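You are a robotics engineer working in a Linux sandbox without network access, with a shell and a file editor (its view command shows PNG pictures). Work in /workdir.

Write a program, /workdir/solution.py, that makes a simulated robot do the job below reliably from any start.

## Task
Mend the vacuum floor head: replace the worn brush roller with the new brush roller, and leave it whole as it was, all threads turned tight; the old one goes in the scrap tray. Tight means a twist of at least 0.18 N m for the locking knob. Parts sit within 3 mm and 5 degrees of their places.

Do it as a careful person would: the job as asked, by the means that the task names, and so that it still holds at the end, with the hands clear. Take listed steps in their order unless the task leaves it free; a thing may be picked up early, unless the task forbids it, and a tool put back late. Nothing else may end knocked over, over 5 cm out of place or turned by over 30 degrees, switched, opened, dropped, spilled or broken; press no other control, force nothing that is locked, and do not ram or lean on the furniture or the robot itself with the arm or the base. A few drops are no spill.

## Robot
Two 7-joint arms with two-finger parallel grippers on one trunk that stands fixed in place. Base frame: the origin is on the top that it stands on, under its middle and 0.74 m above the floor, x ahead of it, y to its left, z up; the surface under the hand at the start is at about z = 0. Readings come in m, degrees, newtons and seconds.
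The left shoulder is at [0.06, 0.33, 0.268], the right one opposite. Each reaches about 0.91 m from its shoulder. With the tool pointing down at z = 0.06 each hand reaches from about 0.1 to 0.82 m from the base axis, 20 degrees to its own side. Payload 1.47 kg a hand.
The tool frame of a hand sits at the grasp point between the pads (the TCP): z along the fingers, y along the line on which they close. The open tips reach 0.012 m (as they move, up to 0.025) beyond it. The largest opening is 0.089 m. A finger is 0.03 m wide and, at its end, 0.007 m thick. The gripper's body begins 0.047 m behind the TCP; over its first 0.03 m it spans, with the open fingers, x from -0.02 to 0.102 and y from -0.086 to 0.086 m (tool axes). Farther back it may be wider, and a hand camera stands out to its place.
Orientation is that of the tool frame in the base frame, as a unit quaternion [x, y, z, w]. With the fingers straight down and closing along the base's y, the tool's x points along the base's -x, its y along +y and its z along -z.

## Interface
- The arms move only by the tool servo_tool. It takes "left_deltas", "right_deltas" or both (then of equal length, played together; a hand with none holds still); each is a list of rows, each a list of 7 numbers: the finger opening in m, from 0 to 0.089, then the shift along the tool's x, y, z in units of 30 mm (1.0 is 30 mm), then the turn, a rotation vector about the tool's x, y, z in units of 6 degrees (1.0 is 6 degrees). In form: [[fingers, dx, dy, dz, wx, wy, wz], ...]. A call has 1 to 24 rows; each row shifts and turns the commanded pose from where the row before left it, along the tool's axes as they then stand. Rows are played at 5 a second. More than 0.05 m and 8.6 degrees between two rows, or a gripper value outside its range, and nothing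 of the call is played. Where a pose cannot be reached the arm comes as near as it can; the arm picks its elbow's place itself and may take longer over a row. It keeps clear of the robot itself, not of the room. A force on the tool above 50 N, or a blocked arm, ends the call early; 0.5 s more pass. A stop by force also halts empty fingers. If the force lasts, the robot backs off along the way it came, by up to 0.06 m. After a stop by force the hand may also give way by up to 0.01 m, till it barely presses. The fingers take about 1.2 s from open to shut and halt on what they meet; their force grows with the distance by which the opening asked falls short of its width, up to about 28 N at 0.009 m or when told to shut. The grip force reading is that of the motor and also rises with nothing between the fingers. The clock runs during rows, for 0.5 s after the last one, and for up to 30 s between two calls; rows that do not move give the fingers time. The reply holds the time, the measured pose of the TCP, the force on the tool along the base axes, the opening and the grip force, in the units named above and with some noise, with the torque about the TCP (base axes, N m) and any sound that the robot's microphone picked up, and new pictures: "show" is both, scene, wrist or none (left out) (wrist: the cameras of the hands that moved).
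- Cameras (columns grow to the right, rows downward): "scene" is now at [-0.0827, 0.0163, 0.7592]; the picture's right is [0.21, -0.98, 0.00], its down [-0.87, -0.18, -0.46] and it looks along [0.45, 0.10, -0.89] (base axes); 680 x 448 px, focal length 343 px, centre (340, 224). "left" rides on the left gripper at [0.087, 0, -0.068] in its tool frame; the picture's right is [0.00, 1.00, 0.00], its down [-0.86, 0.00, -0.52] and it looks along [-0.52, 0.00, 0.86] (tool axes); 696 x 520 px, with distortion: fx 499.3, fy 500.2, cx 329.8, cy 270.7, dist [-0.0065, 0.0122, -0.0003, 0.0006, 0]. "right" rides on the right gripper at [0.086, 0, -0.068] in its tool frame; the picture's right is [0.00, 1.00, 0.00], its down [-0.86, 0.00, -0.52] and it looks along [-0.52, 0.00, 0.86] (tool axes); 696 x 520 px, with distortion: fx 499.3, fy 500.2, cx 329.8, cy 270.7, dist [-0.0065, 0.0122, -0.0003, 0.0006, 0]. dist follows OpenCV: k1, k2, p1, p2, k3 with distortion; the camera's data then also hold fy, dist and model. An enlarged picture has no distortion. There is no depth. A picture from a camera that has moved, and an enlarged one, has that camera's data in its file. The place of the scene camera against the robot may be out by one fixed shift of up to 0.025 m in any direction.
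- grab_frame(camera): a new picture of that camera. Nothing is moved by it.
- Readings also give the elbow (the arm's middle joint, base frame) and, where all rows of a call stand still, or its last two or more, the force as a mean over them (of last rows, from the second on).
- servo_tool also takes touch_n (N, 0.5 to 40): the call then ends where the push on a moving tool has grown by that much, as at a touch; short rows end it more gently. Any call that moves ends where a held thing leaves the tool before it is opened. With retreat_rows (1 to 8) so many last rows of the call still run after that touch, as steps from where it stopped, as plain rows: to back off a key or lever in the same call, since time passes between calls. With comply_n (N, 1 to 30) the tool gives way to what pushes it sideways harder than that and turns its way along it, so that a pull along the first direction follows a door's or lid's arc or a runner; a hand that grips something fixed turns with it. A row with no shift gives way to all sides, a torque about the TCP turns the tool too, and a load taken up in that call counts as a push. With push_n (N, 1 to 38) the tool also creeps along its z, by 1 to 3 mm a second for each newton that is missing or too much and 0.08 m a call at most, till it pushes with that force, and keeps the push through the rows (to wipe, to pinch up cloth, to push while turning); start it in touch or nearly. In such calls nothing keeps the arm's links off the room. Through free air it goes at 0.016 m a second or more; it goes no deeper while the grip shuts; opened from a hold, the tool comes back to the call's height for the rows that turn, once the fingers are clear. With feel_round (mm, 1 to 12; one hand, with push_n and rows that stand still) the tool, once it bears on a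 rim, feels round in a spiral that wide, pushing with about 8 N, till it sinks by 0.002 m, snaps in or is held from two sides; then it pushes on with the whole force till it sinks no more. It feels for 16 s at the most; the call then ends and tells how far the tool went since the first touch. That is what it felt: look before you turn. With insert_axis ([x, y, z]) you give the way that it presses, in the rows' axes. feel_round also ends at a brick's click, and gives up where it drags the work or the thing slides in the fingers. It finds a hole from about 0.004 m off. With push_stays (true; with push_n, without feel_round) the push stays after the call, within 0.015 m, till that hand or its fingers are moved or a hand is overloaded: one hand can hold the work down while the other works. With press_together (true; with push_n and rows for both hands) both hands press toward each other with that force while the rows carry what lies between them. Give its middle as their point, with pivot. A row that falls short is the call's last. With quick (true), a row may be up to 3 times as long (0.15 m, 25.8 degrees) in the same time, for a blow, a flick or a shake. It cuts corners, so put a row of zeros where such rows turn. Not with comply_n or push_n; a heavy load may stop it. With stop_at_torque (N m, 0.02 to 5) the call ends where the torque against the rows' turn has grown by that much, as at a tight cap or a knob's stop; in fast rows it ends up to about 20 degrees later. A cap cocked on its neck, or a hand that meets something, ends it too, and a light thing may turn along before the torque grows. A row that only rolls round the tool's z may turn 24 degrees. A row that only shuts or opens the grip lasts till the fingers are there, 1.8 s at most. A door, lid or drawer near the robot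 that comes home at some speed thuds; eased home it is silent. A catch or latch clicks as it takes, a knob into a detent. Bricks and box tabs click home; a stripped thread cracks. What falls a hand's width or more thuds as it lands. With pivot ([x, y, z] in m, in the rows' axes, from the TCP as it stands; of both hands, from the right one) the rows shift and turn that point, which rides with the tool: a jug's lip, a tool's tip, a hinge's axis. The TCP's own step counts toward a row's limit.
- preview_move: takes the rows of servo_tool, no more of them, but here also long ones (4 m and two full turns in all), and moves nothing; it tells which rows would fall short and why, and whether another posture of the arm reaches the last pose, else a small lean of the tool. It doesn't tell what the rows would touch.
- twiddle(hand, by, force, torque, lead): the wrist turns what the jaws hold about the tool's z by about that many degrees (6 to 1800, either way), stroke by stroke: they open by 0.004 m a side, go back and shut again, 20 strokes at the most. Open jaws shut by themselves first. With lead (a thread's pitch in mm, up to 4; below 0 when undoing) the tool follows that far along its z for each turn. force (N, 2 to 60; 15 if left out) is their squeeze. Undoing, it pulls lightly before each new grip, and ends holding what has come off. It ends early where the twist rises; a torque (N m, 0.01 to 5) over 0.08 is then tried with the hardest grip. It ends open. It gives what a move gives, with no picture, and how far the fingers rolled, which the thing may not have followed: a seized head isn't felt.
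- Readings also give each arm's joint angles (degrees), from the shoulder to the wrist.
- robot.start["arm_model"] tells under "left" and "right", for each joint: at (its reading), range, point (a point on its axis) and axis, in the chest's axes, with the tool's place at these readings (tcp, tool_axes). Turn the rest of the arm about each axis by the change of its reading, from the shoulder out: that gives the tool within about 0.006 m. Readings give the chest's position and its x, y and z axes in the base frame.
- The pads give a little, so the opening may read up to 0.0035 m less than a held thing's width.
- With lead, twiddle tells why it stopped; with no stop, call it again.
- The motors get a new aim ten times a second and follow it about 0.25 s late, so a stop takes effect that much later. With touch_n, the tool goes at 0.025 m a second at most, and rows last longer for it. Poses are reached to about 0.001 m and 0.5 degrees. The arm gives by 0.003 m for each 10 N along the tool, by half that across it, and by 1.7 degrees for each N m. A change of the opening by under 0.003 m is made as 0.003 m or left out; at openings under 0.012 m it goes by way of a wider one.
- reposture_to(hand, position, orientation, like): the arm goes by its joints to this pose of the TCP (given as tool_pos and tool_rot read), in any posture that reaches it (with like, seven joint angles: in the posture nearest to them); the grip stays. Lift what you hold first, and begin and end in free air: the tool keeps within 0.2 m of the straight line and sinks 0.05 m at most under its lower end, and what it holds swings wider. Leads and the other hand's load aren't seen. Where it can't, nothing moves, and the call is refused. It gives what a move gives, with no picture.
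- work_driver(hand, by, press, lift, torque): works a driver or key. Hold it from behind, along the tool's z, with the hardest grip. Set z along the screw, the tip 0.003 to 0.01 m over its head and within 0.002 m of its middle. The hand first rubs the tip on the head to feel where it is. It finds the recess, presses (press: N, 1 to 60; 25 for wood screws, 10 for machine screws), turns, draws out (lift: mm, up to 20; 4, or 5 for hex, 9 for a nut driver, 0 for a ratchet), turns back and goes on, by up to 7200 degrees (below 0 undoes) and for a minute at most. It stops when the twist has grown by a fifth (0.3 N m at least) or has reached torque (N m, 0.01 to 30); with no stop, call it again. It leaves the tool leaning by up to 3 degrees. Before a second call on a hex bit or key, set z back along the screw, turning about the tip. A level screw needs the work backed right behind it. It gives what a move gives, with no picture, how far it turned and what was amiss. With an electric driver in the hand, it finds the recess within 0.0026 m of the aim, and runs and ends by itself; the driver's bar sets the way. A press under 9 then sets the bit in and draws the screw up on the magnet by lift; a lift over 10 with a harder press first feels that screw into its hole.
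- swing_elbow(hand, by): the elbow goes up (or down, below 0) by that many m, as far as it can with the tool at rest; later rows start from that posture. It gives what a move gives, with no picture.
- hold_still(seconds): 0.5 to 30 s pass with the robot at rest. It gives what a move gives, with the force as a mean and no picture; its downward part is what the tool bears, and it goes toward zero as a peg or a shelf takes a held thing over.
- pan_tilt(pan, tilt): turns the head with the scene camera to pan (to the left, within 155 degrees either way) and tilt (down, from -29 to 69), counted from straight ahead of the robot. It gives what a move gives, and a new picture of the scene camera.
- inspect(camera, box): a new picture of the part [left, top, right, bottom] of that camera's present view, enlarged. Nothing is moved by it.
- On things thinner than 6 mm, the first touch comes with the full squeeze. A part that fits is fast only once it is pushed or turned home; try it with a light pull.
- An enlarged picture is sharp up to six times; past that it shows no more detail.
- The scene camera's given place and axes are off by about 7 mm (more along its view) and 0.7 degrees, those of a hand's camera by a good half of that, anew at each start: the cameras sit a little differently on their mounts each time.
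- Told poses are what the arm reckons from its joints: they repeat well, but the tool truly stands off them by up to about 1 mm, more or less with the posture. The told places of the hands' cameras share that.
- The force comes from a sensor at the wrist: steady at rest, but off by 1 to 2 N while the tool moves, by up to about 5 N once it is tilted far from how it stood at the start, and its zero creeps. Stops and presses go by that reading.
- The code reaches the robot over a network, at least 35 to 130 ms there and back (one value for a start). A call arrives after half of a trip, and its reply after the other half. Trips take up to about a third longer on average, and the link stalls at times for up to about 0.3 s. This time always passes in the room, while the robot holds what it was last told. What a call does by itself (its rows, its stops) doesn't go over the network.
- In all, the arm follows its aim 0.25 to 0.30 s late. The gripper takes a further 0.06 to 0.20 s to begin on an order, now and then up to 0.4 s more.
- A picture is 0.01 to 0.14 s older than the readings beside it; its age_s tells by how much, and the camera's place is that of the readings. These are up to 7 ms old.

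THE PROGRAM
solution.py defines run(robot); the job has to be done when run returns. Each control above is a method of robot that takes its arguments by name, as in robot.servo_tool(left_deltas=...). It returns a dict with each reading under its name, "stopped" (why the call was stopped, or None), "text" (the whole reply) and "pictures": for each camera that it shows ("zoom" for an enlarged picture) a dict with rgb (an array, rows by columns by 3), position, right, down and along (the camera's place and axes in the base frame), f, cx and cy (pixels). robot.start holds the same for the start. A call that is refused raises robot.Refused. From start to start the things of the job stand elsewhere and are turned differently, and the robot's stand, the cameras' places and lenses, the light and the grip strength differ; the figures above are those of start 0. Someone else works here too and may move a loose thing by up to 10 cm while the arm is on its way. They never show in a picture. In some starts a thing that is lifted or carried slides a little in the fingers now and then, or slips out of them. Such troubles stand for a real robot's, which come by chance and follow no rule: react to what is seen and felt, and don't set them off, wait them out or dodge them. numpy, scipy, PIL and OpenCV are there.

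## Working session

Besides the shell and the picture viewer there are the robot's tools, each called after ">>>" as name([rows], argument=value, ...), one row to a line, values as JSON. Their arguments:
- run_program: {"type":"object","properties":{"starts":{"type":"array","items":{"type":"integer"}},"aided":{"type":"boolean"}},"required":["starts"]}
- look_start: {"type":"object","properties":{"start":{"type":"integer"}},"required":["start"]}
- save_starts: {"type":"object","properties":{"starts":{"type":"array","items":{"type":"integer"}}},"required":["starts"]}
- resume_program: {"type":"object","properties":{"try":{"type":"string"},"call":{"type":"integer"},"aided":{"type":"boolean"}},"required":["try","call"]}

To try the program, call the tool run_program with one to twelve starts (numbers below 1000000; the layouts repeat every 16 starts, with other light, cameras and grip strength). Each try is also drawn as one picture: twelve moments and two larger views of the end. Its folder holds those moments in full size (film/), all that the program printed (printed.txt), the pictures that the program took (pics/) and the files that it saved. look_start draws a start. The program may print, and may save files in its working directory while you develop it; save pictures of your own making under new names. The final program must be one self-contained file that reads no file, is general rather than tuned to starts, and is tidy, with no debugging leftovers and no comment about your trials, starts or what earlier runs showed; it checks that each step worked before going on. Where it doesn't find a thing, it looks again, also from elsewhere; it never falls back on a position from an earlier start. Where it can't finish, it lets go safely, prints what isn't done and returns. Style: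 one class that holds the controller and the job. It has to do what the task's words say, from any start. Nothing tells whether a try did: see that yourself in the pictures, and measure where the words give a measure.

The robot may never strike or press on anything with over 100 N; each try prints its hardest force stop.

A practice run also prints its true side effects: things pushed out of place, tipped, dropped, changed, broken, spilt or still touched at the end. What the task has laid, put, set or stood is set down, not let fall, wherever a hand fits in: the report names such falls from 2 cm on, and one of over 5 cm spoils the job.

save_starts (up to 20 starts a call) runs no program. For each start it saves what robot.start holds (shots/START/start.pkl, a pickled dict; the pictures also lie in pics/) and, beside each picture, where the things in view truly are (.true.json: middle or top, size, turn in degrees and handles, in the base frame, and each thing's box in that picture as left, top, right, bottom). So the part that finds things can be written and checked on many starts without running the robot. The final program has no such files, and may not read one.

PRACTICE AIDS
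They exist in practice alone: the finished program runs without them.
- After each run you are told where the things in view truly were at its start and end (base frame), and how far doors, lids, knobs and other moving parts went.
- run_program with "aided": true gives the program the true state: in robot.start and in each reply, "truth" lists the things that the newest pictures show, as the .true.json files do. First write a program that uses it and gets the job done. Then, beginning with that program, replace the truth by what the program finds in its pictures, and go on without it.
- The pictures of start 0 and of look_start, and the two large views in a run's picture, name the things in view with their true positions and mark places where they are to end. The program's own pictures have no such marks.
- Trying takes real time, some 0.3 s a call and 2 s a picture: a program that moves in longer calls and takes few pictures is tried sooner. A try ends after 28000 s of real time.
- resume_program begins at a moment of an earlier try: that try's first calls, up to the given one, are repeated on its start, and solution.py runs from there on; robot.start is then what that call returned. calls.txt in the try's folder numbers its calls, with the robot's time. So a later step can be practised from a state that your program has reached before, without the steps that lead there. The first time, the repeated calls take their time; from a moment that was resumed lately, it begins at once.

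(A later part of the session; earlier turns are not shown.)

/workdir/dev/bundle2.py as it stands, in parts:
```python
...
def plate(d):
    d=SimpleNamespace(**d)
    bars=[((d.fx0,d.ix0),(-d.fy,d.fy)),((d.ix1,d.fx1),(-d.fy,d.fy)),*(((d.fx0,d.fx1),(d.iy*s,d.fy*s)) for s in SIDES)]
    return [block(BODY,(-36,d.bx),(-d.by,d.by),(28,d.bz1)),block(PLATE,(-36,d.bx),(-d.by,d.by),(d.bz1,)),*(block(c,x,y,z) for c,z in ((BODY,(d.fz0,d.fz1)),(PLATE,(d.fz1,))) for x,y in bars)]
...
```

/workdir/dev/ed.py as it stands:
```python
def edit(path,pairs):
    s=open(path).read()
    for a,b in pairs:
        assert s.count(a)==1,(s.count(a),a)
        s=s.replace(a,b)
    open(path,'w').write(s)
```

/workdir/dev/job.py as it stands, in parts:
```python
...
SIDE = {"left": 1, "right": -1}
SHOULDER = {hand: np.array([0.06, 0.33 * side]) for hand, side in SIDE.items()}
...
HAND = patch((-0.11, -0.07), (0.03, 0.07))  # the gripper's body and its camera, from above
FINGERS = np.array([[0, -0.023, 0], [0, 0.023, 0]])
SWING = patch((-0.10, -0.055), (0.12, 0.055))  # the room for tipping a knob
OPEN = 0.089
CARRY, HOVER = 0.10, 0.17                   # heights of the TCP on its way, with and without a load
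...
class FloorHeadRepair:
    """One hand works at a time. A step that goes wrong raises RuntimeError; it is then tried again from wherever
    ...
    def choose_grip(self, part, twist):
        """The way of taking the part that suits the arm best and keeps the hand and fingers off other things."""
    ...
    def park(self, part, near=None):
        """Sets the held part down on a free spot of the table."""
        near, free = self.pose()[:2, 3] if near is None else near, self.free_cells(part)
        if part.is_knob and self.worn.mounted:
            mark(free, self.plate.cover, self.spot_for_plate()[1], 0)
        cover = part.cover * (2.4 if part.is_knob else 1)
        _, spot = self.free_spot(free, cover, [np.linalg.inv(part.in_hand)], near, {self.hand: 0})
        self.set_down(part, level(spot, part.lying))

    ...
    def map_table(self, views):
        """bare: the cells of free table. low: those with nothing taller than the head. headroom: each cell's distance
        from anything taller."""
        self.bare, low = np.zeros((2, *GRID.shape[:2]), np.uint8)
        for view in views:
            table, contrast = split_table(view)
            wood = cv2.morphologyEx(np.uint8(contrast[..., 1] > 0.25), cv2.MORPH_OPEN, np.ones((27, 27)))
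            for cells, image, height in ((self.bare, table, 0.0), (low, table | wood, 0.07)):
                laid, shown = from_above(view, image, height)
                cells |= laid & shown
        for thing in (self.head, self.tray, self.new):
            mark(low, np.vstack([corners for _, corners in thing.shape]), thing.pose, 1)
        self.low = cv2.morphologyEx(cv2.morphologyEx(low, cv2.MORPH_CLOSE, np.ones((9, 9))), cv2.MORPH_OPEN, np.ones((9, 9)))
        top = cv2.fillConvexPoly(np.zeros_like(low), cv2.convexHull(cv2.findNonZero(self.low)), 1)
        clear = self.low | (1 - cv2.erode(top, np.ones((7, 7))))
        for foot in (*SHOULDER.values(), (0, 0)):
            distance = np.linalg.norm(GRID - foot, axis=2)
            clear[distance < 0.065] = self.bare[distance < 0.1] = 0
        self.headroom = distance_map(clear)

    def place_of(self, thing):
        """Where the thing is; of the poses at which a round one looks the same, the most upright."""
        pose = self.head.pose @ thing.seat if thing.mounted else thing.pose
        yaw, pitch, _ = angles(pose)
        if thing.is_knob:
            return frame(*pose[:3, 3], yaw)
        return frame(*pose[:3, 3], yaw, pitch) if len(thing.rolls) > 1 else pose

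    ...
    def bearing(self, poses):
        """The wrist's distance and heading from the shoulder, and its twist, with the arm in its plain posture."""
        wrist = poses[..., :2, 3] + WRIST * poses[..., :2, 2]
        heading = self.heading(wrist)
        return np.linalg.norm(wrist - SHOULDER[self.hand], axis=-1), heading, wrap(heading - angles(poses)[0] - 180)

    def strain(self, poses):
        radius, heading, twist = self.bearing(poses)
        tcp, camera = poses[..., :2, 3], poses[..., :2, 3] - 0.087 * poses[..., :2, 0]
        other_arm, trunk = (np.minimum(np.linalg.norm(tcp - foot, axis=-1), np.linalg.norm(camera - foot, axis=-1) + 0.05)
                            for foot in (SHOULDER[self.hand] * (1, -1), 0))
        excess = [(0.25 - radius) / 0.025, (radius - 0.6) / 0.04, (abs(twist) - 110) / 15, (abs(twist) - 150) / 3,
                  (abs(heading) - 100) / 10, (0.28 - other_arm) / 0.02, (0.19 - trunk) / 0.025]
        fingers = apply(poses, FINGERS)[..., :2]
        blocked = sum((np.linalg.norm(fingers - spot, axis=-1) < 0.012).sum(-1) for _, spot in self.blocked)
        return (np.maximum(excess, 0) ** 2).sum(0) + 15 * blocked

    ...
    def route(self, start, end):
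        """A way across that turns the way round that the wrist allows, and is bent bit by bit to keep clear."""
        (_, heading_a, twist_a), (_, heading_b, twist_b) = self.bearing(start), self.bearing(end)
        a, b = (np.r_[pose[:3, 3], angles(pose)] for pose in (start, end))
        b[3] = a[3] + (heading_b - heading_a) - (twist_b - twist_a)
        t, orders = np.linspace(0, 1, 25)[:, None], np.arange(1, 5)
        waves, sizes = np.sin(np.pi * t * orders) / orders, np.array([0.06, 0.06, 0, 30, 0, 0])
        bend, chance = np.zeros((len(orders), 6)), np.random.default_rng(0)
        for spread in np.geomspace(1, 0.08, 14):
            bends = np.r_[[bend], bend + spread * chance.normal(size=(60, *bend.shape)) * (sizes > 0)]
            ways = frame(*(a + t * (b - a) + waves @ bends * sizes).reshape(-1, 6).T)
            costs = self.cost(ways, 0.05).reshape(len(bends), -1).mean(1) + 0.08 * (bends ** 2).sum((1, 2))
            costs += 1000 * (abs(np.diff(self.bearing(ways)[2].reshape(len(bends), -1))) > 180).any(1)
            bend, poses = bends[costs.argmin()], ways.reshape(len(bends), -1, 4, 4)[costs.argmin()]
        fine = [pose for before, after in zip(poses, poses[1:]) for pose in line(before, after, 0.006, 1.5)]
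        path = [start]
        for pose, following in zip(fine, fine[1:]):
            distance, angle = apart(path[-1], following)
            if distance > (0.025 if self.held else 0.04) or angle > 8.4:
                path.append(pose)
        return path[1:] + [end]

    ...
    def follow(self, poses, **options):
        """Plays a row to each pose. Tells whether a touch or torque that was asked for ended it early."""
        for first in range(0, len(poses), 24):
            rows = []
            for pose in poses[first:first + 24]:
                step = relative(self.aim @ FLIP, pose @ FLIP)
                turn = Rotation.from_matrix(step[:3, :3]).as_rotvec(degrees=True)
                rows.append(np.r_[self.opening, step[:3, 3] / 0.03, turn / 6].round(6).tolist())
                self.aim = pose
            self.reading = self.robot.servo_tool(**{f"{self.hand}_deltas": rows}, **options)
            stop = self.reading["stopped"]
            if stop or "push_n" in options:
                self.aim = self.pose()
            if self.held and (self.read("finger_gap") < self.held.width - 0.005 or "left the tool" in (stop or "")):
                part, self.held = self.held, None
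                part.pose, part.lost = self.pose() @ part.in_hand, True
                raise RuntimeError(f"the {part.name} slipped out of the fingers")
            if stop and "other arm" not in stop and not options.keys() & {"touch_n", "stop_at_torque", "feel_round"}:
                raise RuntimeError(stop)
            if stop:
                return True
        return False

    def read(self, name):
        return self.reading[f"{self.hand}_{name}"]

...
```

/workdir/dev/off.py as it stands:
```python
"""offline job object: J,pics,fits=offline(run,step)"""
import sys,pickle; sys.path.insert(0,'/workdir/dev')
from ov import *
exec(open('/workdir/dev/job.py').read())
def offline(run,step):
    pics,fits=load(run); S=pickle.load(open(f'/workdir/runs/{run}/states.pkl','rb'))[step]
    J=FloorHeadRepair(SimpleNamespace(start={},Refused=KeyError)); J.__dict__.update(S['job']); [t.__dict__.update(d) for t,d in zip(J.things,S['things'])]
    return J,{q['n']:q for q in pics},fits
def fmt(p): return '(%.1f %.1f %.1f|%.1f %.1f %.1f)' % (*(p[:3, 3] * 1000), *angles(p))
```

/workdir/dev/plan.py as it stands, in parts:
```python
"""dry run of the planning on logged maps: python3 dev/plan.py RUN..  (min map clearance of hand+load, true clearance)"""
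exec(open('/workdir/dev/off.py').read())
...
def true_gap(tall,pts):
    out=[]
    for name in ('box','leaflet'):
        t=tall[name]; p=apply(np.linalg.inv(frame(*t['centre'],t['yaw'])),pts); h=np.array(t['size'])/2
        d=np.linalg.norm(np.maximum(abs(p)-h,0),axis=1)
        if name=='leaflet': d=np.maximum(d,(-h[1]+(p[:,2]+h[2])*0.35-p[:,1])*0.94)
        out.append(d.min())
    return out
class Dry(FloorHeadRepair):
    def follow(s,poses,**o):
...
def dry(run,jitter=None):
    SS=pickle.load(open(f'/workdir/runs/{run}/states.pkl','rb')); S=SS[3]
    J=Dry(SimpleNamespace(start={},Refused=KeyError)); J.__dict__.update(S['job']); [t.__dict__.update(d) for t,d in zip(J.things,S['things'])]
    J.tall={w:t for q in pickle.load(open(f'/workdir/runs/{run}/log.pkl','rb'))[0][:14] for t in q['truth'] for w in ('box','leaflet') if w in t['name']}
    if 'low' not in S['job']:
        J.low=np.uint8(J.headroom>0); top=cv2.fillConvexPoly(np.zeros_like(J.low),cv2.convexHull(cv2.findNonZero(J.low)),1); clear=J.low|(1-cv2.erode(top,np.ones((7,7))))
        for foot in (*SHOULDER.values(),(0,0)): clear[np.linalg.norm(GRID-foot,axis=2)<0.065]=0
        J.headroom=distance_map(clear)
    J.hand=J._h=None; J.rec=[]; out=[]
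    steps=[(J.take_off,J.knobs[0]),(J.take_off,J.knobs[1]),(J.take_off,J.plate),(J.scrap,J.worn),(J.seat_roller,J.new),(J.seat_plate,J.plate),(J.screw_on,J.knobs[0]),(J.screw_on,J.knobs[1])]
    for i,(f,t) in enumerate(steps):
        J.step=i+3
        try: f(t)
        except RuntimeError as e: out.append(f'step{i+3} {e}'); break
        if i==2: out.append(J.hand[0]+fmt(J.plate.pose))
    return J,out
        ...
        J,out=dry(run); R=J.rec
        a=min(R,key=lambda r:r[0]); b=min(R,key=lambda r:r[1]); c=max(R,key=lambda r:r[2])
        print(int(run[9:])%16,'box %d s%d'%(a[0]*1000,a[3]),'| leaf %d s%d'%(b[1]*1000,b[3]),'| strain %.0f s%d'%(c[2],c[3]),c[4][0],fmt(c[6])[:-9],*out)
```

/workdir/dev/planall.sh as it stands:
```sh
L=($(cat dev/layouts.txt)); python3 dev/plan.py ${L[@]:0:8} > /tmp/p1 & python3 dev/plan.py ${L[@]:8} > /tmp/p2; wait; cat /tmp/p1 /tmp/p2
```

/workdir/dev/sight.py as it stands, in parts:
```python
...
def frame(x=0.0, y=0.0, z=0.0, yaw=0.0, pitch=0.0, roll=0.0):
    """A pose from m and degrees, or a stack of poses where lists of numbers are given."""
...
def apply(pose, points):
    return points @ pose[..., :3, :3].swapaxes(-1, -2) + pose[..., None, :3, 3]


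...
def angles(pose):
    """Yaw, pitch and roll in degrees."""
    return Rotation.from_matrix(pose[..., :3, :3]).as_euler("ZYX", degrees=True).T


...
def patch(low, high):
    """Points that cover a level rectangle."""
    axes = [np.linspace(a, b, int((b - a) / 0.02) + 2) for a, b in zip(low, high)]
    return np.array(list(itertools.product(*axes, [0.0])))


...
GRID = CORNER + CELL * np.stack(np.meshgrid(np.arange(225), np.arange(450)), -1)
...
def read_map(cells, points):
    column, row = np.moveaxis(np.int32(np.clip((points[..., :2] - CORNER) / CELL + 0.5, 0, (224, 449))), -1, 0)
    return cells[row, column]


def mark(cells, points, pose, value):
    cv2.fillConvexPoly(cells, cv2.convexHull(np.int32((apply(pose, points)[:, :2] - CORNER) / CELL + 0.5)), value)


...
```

```bash
cd /workdir && python3 - <<'E'
exec(open('/workdir/dev/ed.py').read())
edit('dev/job.py',[
('(abs(twist) - 150) / 3','(abs(twist) - 162) / 2'),
('(0.28 - other_arm) / 0.02','(0.28 - other_arm) / 0.017'),
('''        cover = part.cover * (2.4 if part.is_knob else 1)
''','''        cover = ELBOW_ROOM if part.is_knob else part.cover
'''),
('''SWING = patch((-0.10, -0.055), (0.12, 0.055))  # the room for tipping a knob
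''','''ELBOW_ROOM = patch((-0.03, -0.03), (0.03, 0.03))    # for the fingers round a knob
SWING = patch((-0.10, -0.055), (0.12, 0.055))       # the room for tipping a knob
'''),
('''        top = cv2.fillConvexPoly(np.zeros_like(low), cv2.convexHull(cv2.findNonZero(self.low)), 1)
        clear = self.low | (1 - cv2.erode(top, np.ones((7, 7))))
''','''        top = cv2.fillConvexPoly(np.zeros_like(low), cv2.convexHull(cv2.findNonZero(self.low)), 1)
        clear = self.low | (cv2.dilate(top, np.ones((15, 15))) - cv2.erode(top, np.ones((7, 7))))
'''),
('''        from anything taller."""''','''        from anything taller, and from where a wall may stand, just beyond what was seen."""'''),
('''            if distance > (0.025 if self.held else 0.04) or angle > 8.4:''','''            if distance > 0.025 or angle > 8.4:'''),
('''            if stop and "other arm" not in stop and not options.keys() & {"touch_n", "stop_at_torque", "feel_round"}:
''','''            if stop and "other arm" not in stop and not options.keys() & {"touch_n", "stop_at_torque", "feel_round"}:
                mark(self.headroom, HAND, self.aim, 0)
'''),
])
edit('dev/plan.py',[("clear=J.low|(1-cv2.erode(top,np.ones((7,7))))","clear=J.low|(cv2.dilate(top,np.ones((15,15)))-cv2.erode(top,np.ones((7,7))))"),
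("""    return out
class""","""    return out+[0.70-pts[:,0].max()]
class"""),
("c=max(R,key=lambda r:r[2])","c=max(R,key=lambda r:r[3]); w=min(R,key=lambda r:r[2]); a,b,c,w=[(*r[:2],*r[3:],r[2]) for r in (a,b,c,w)]"),
("'| strain","'| wall %d s%d'%(w[-1]*1000,w[3]),'| strain"),
("        if i==2:","        if i in (3,4): out.append([r[5][0]+'%.0f'%angles(r[7])[0] for r in J.rec if r[6]==t.name and r[4]==i+3][0 if i==3 else -1])\n        if i==2:"),
("fmt(J.plate.pose))","fmt(J.plate.pose)[:-9].replace('.0','').replace(' -28',''))"),
])
E
bash dev/planall.sh
```

```text
0 box 31 s5 | leaf 68 s10 | wall 114 s6 | strain 5 s3 r (277.5 15.6 112.5|93.8 l(284 492|-60 r-137 l-137
1 box 73 s7 | leaf 73 s4 | wall 110 s6 | strain 5 s3 l (400.0 45.6 112.5|-3.9 l(316 -164|-90 r-98 l82
2 box 29 s7 | leaf 43 s6 | wall 104 s6 | strain 13 s7 l (324.2 479.8 77.9|25.4 0 r(316 -180|-75 r-133 l47
3 box 72 s7 | leaf 24 s5 | wall 107 s5 | strain 5 s3 r (286.8 30.2 112.5|93.8 r(444 -180|-105 r-128 l-128
4 box 99 s7 | leaf 52 s5 | wall 108 s9 | strain 5 s4 l (354.4 159.7 67.5|-66.0 l(332 -164|-90 r-100 l80
5 box 218 s7 | leaf 33 s5 | wall 135 s3 | strain 20 s7 r (129.6 15.9 110.0|94.4 r(332 -68|180 r94 r94
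6 box 55 s7 | leaf 54 s5 | wall 166 s7 | strain 17 s10 r (190.9 150.5 120.0|39.5 r(300 -100|90 r114 l114
7 box 82 s7 | leaf 17 s5 | wall 78 s5 | strain 7 s6 r (183.9 1.1 84.0|99.0 r(524 -436|-30 r99 l99
8 box 46 s8 | leaf 30 s5 | wall 110 s5 | strain 6 s4 r (294.6 -327.8 77.5|-35.5 r(492 92|30 r125 r125
9 box 0 s7 | leaf 25 s7 | wall 94 s7 | strain 16 s6 r (228.9 203.1 190.0|-114.6 r(364 -84|90 r-115 l-115
10 box 48 s7 | leaf 0 s6 | wall 119 s9 | strain 17 s6 r (136.7 -9.1 92.5|94.5 r(236 -116|90 r95 l95
11 box 18 s8 | leaf 17 s6 | wall 105 s6 | strain 5 s4 r (349.7 97.6 112.5|91.9 l(268 540|-75 r-128 l-128
12 box 70 s7 | leaf 46 s7 | wall 91 s7 | strain 15 s4 r (267.8 237.9 112.5|105.9 r(396 -100|90 l81 l81
13 box 28 s5 | leaf 20 s6 | wall 111 s7 | strain 5 s3 r (231.2 7.4 102.5|99.1 l(300 476|-30 r-126 l-126
14 box 30 s7 | leaf 24 s5 | wall 123 s5 | strain 15 s10 l (280.9 286.1 392.0|-177.4  r(428 -180|-105 r-115 l-115
15 box 37 s7 | leaf 29 s8 | wall 148 s8 | strain 19 s6 r (156.0 115.2 190.0|-84.3 r(364 -180|-90 r-84 l-84
```

```bash
cd /workdir && cat > /tmp/t14.py <<'E'
__name__='x'; exec(open('/workdir/dev/plan.py').read())
def cg(s,part,twist):
    if part.name[0] in sys.argv[2] and 'roller' in part.name:
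        h0=s.hand
        for s.hand in SIDE:
            for turn in part.turns:
                for g in part.grips:
                    p=(s.place_of(part)@frame(yaw=turn)@g)[None]; lack=np.maximum(0.025-read_map(s.headroom,apply(p,HAND)),0)
                    print(s.hand[0],'*'*(s.hand==h0),fmt(p[0]),'strain %.1f sum %.1f max %.1f'%(s.strain(p)[0],lack.sum()/.025,(lack.max()/.01)**2),np.round(np.ravel(s.bearing(p)),2))
        s.hand=h0
    return FloorHeadRepair.choose_grip(s,part,twist)
Dry.choose_grip=cg
dry(sys.argv[1])
E
python3 /tmp/t14.py 032_start47 w; python3 /tmp/t14.py 032_start41 n
```

```text
l  (164.9 25.7 42.5|95.7 0.0 0.0) strain 0.9 sum 13.9 max 6.2 [  0.32 -70.98  13.35]
l  (167.4 0.8 42.5|95.7 0.0 0.0) strain 0.8 sum 12.6 max 6.2 [  0.35 -71.93  12.39]
l  (156.0 115.2 42.5|-84.3 0.0 0.0) strain 12.2 sum 3.9 max 2.9 [   0.24  -65.91 -161.59]
l  (153.6 140.1 42.5|-84.3 0.0 0.0) strain 13.2 sum 6.1 max 4.4 [   0.21  -63.77 -159.45]
r * (164.9 25.7 42.5|95.7 0.0 0.0) strain 11.0 sum 13.9 max 6.2 [  0.37  73.56 157.88]
r * (167.4 0.8 42.5|95.7 0.0 0.0) strain 10.4 sum 12.6 max 6.2 [  0.35  72.01 156.33]
r * (156.0 115.2 42.5|-84.3 0.0 0.0) strain 19.4 sum 3.9 max 2.9 [  0.46  77.83 -17.85]
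r * (153.6 140.1 42.5|-84.3 0.0 0.0) strain 32.1 sum 6.1 max 4.4 [  0.48  78.75 -16.93]
l * (529.6 484.1 33.9|163.3 -0.0 0.0) strain 0.0 sum 12.8 max 6.2 [ 0.49 18.16 34.9 ]
l * (553.6 476.9 33.9|163.3 -0.0 0.0) strain 0.0 sum 25.7 max 6.2 [ 0.52 16.57 33.31]
l * (443.4 510.0 33.9|-16.7 0.0 0.0) strain 3.5 sum 8.6 max 6.2 [   0.42   25.14 -138.11]
l * (419.5 517.2 34.0|-16.7 0.0 0.0) strain 2.9 sum 7.9 max 6.2 [   0.41   27.5  -135.75]
r  (529.6 484.1 33.9|163.3 -0.0 0.0) strain 72.2 sum 12.8 max 6.2 [ 0.94 60.02 76.76]
r  (553.6 476.9 33.9|163.3 -0.0 0.0) strain 74.8 sum 25.7 max 6.2 [ 0.95 58.54 75.28]
r  (443.4 510.0 33.9|-16.7 0.0 0.0) strain 65.4 sum 8.6 max 6.2 [  0.92  65.46 -97.8 ]
r  (419.5 517.2 34.0|-16.7 0.0 0.0) strain 64.1 sum 7.9 max 6.2 [  0.92  67.   -96.26]
```

```bash
cd /workdir && python3 - <<'E'
exec(open('/workdir/dev/ed.py').read())
edit('dev/job.py',[
('''            clear[distance < 0.065] = self.bare[distance < 0.1] = 0
''','''            clear[distance < 0.16] = 1
            clear[distance < 0.06] = self.bare[distance < 0.1] = 0
'''),
])
edit('dev/plan.py',[("for foot in (*SHOULDER.values(),(0,0)): clear[np.linalg.norm(GRID-foot,axis=2)<0.065]=0","for foot in (*SHOULDER.values(),(0,0)): d=np.linalg.norm(GRID-foot,axis=2); clear[d<0.16]=1; clear[d<0.06]=0")])
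E
bash dev/planall.sh
```

```text
0 box 34 s8 | leaf 68 s10 | wall 114 s6 | strain 5 s3 r (277.5 15.6 112.5|93.8 l(284 492|-60 r-137 l43
1 box 122 s7 | leaf 73 s4 | wall 110 s6 | strain 5 s3 l (400.0 45.6 112.5|-3.9 l(316 -164|-90 r-98 l82
2 box 29 s7 | leaf 43 s6 | wall 104 s6 | strain 12 s7 l (301.7 469.1 76.6|25.4 0 r(316 -180|-75 r-133 l47
3 box 96 s7 | leaf 24 s5 | wall 107 s5 | strain 5 s3 r (286.8 30.2 112.5|93.8 r(444 -180|-105 r-128 l52
4 box 99 s7 | leaf 53 s9 | wall 108 s9 | strain 5 s4 l (354.4 159.7 67.5|-66.0 l(332 -164|-90 r-100 l80
5 box 218 s7 | leaf 33 s5 | wall 135 s3 | strain 20 s7 r (129.6 15.9 110.0|94.4 r(332 -68|180 r94 r94
6 box 58 s7 | leaf 55 s5 | wall 166 s7 | strain 17 s4 r (190.9 150.5 67.5|38.8 r(300 -100|90 r114 l114
7 box 82 s7 | leaf 13 s5 | wall 78 s5 | strain 7 s6 r (183.9 1.1 84.0|99.0 r(524 -436|-30 r99 l99
8 box 46 s8 | leaf 33 s5 | wall 110 s5 | strain 6 s4 r (294.6 -327.8 77.5|-35.5 r(492 92|30 r125 r125
9 box 0 s7 | leaf 26 s7 | wall 94 s7 | strain 16 s6 r (228.9 203.1 190.0|-114.6 r(332 -68|105 r-115 l-115
10 box 53 s7 | leaf 0 s6 | wall 124 s7 | strain 17 s6 r (136.7 -9.1 92.5|94.5 r(236 -116|90 r95 l95
11 box 28 s5 | leaf 26 s6 | wall 105 s6 | strain 5 s4 r (349.7 97.6 112.5|91.9 l(268 540|-75 r-128 l52
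12 box 72 s7 | leaf 46 s7 | wall 91 s7 | strain 15 s4 r (267.8 237.9 112.5|105.9 r(316 -100|75 l81 l81
13 box 37 s8 | leaf 20 s6 | wall 111 s7 | strain 5 s3 r (231.2 7.4 102.5|99.1 l(300 476|-30 r-126 l-126
14 box 50 s7 | leaf 28 s5 | wall 123 s5 | strain 11 s10 l (277.2 343.8 329.0|-178.5  r(428 -180|-105 r-115 l-115
15 box 37 s7 | leaf 27 s5 | wall 105 s9 | strain 11 s8 l (281.4 311.9 396.8|-148.2  r(348 -180|-90 r96 l96
```

```bash
cd /workdir; ls; cat dev/build.sh; wc -l dev/sight.py dev/job.py
```

```text
dev
pics
runs
shots
solution.py
start0
if [ "$1" = final ]; then cat dev/sight.py dev/job.py > solution.py; else cat dev/sight.py dev/job.py dev/log.py $1 > solution.py; fi; python3 -c "import solution"
  327 dev/sight.py
  784 dev/job.py
 1111 total
```

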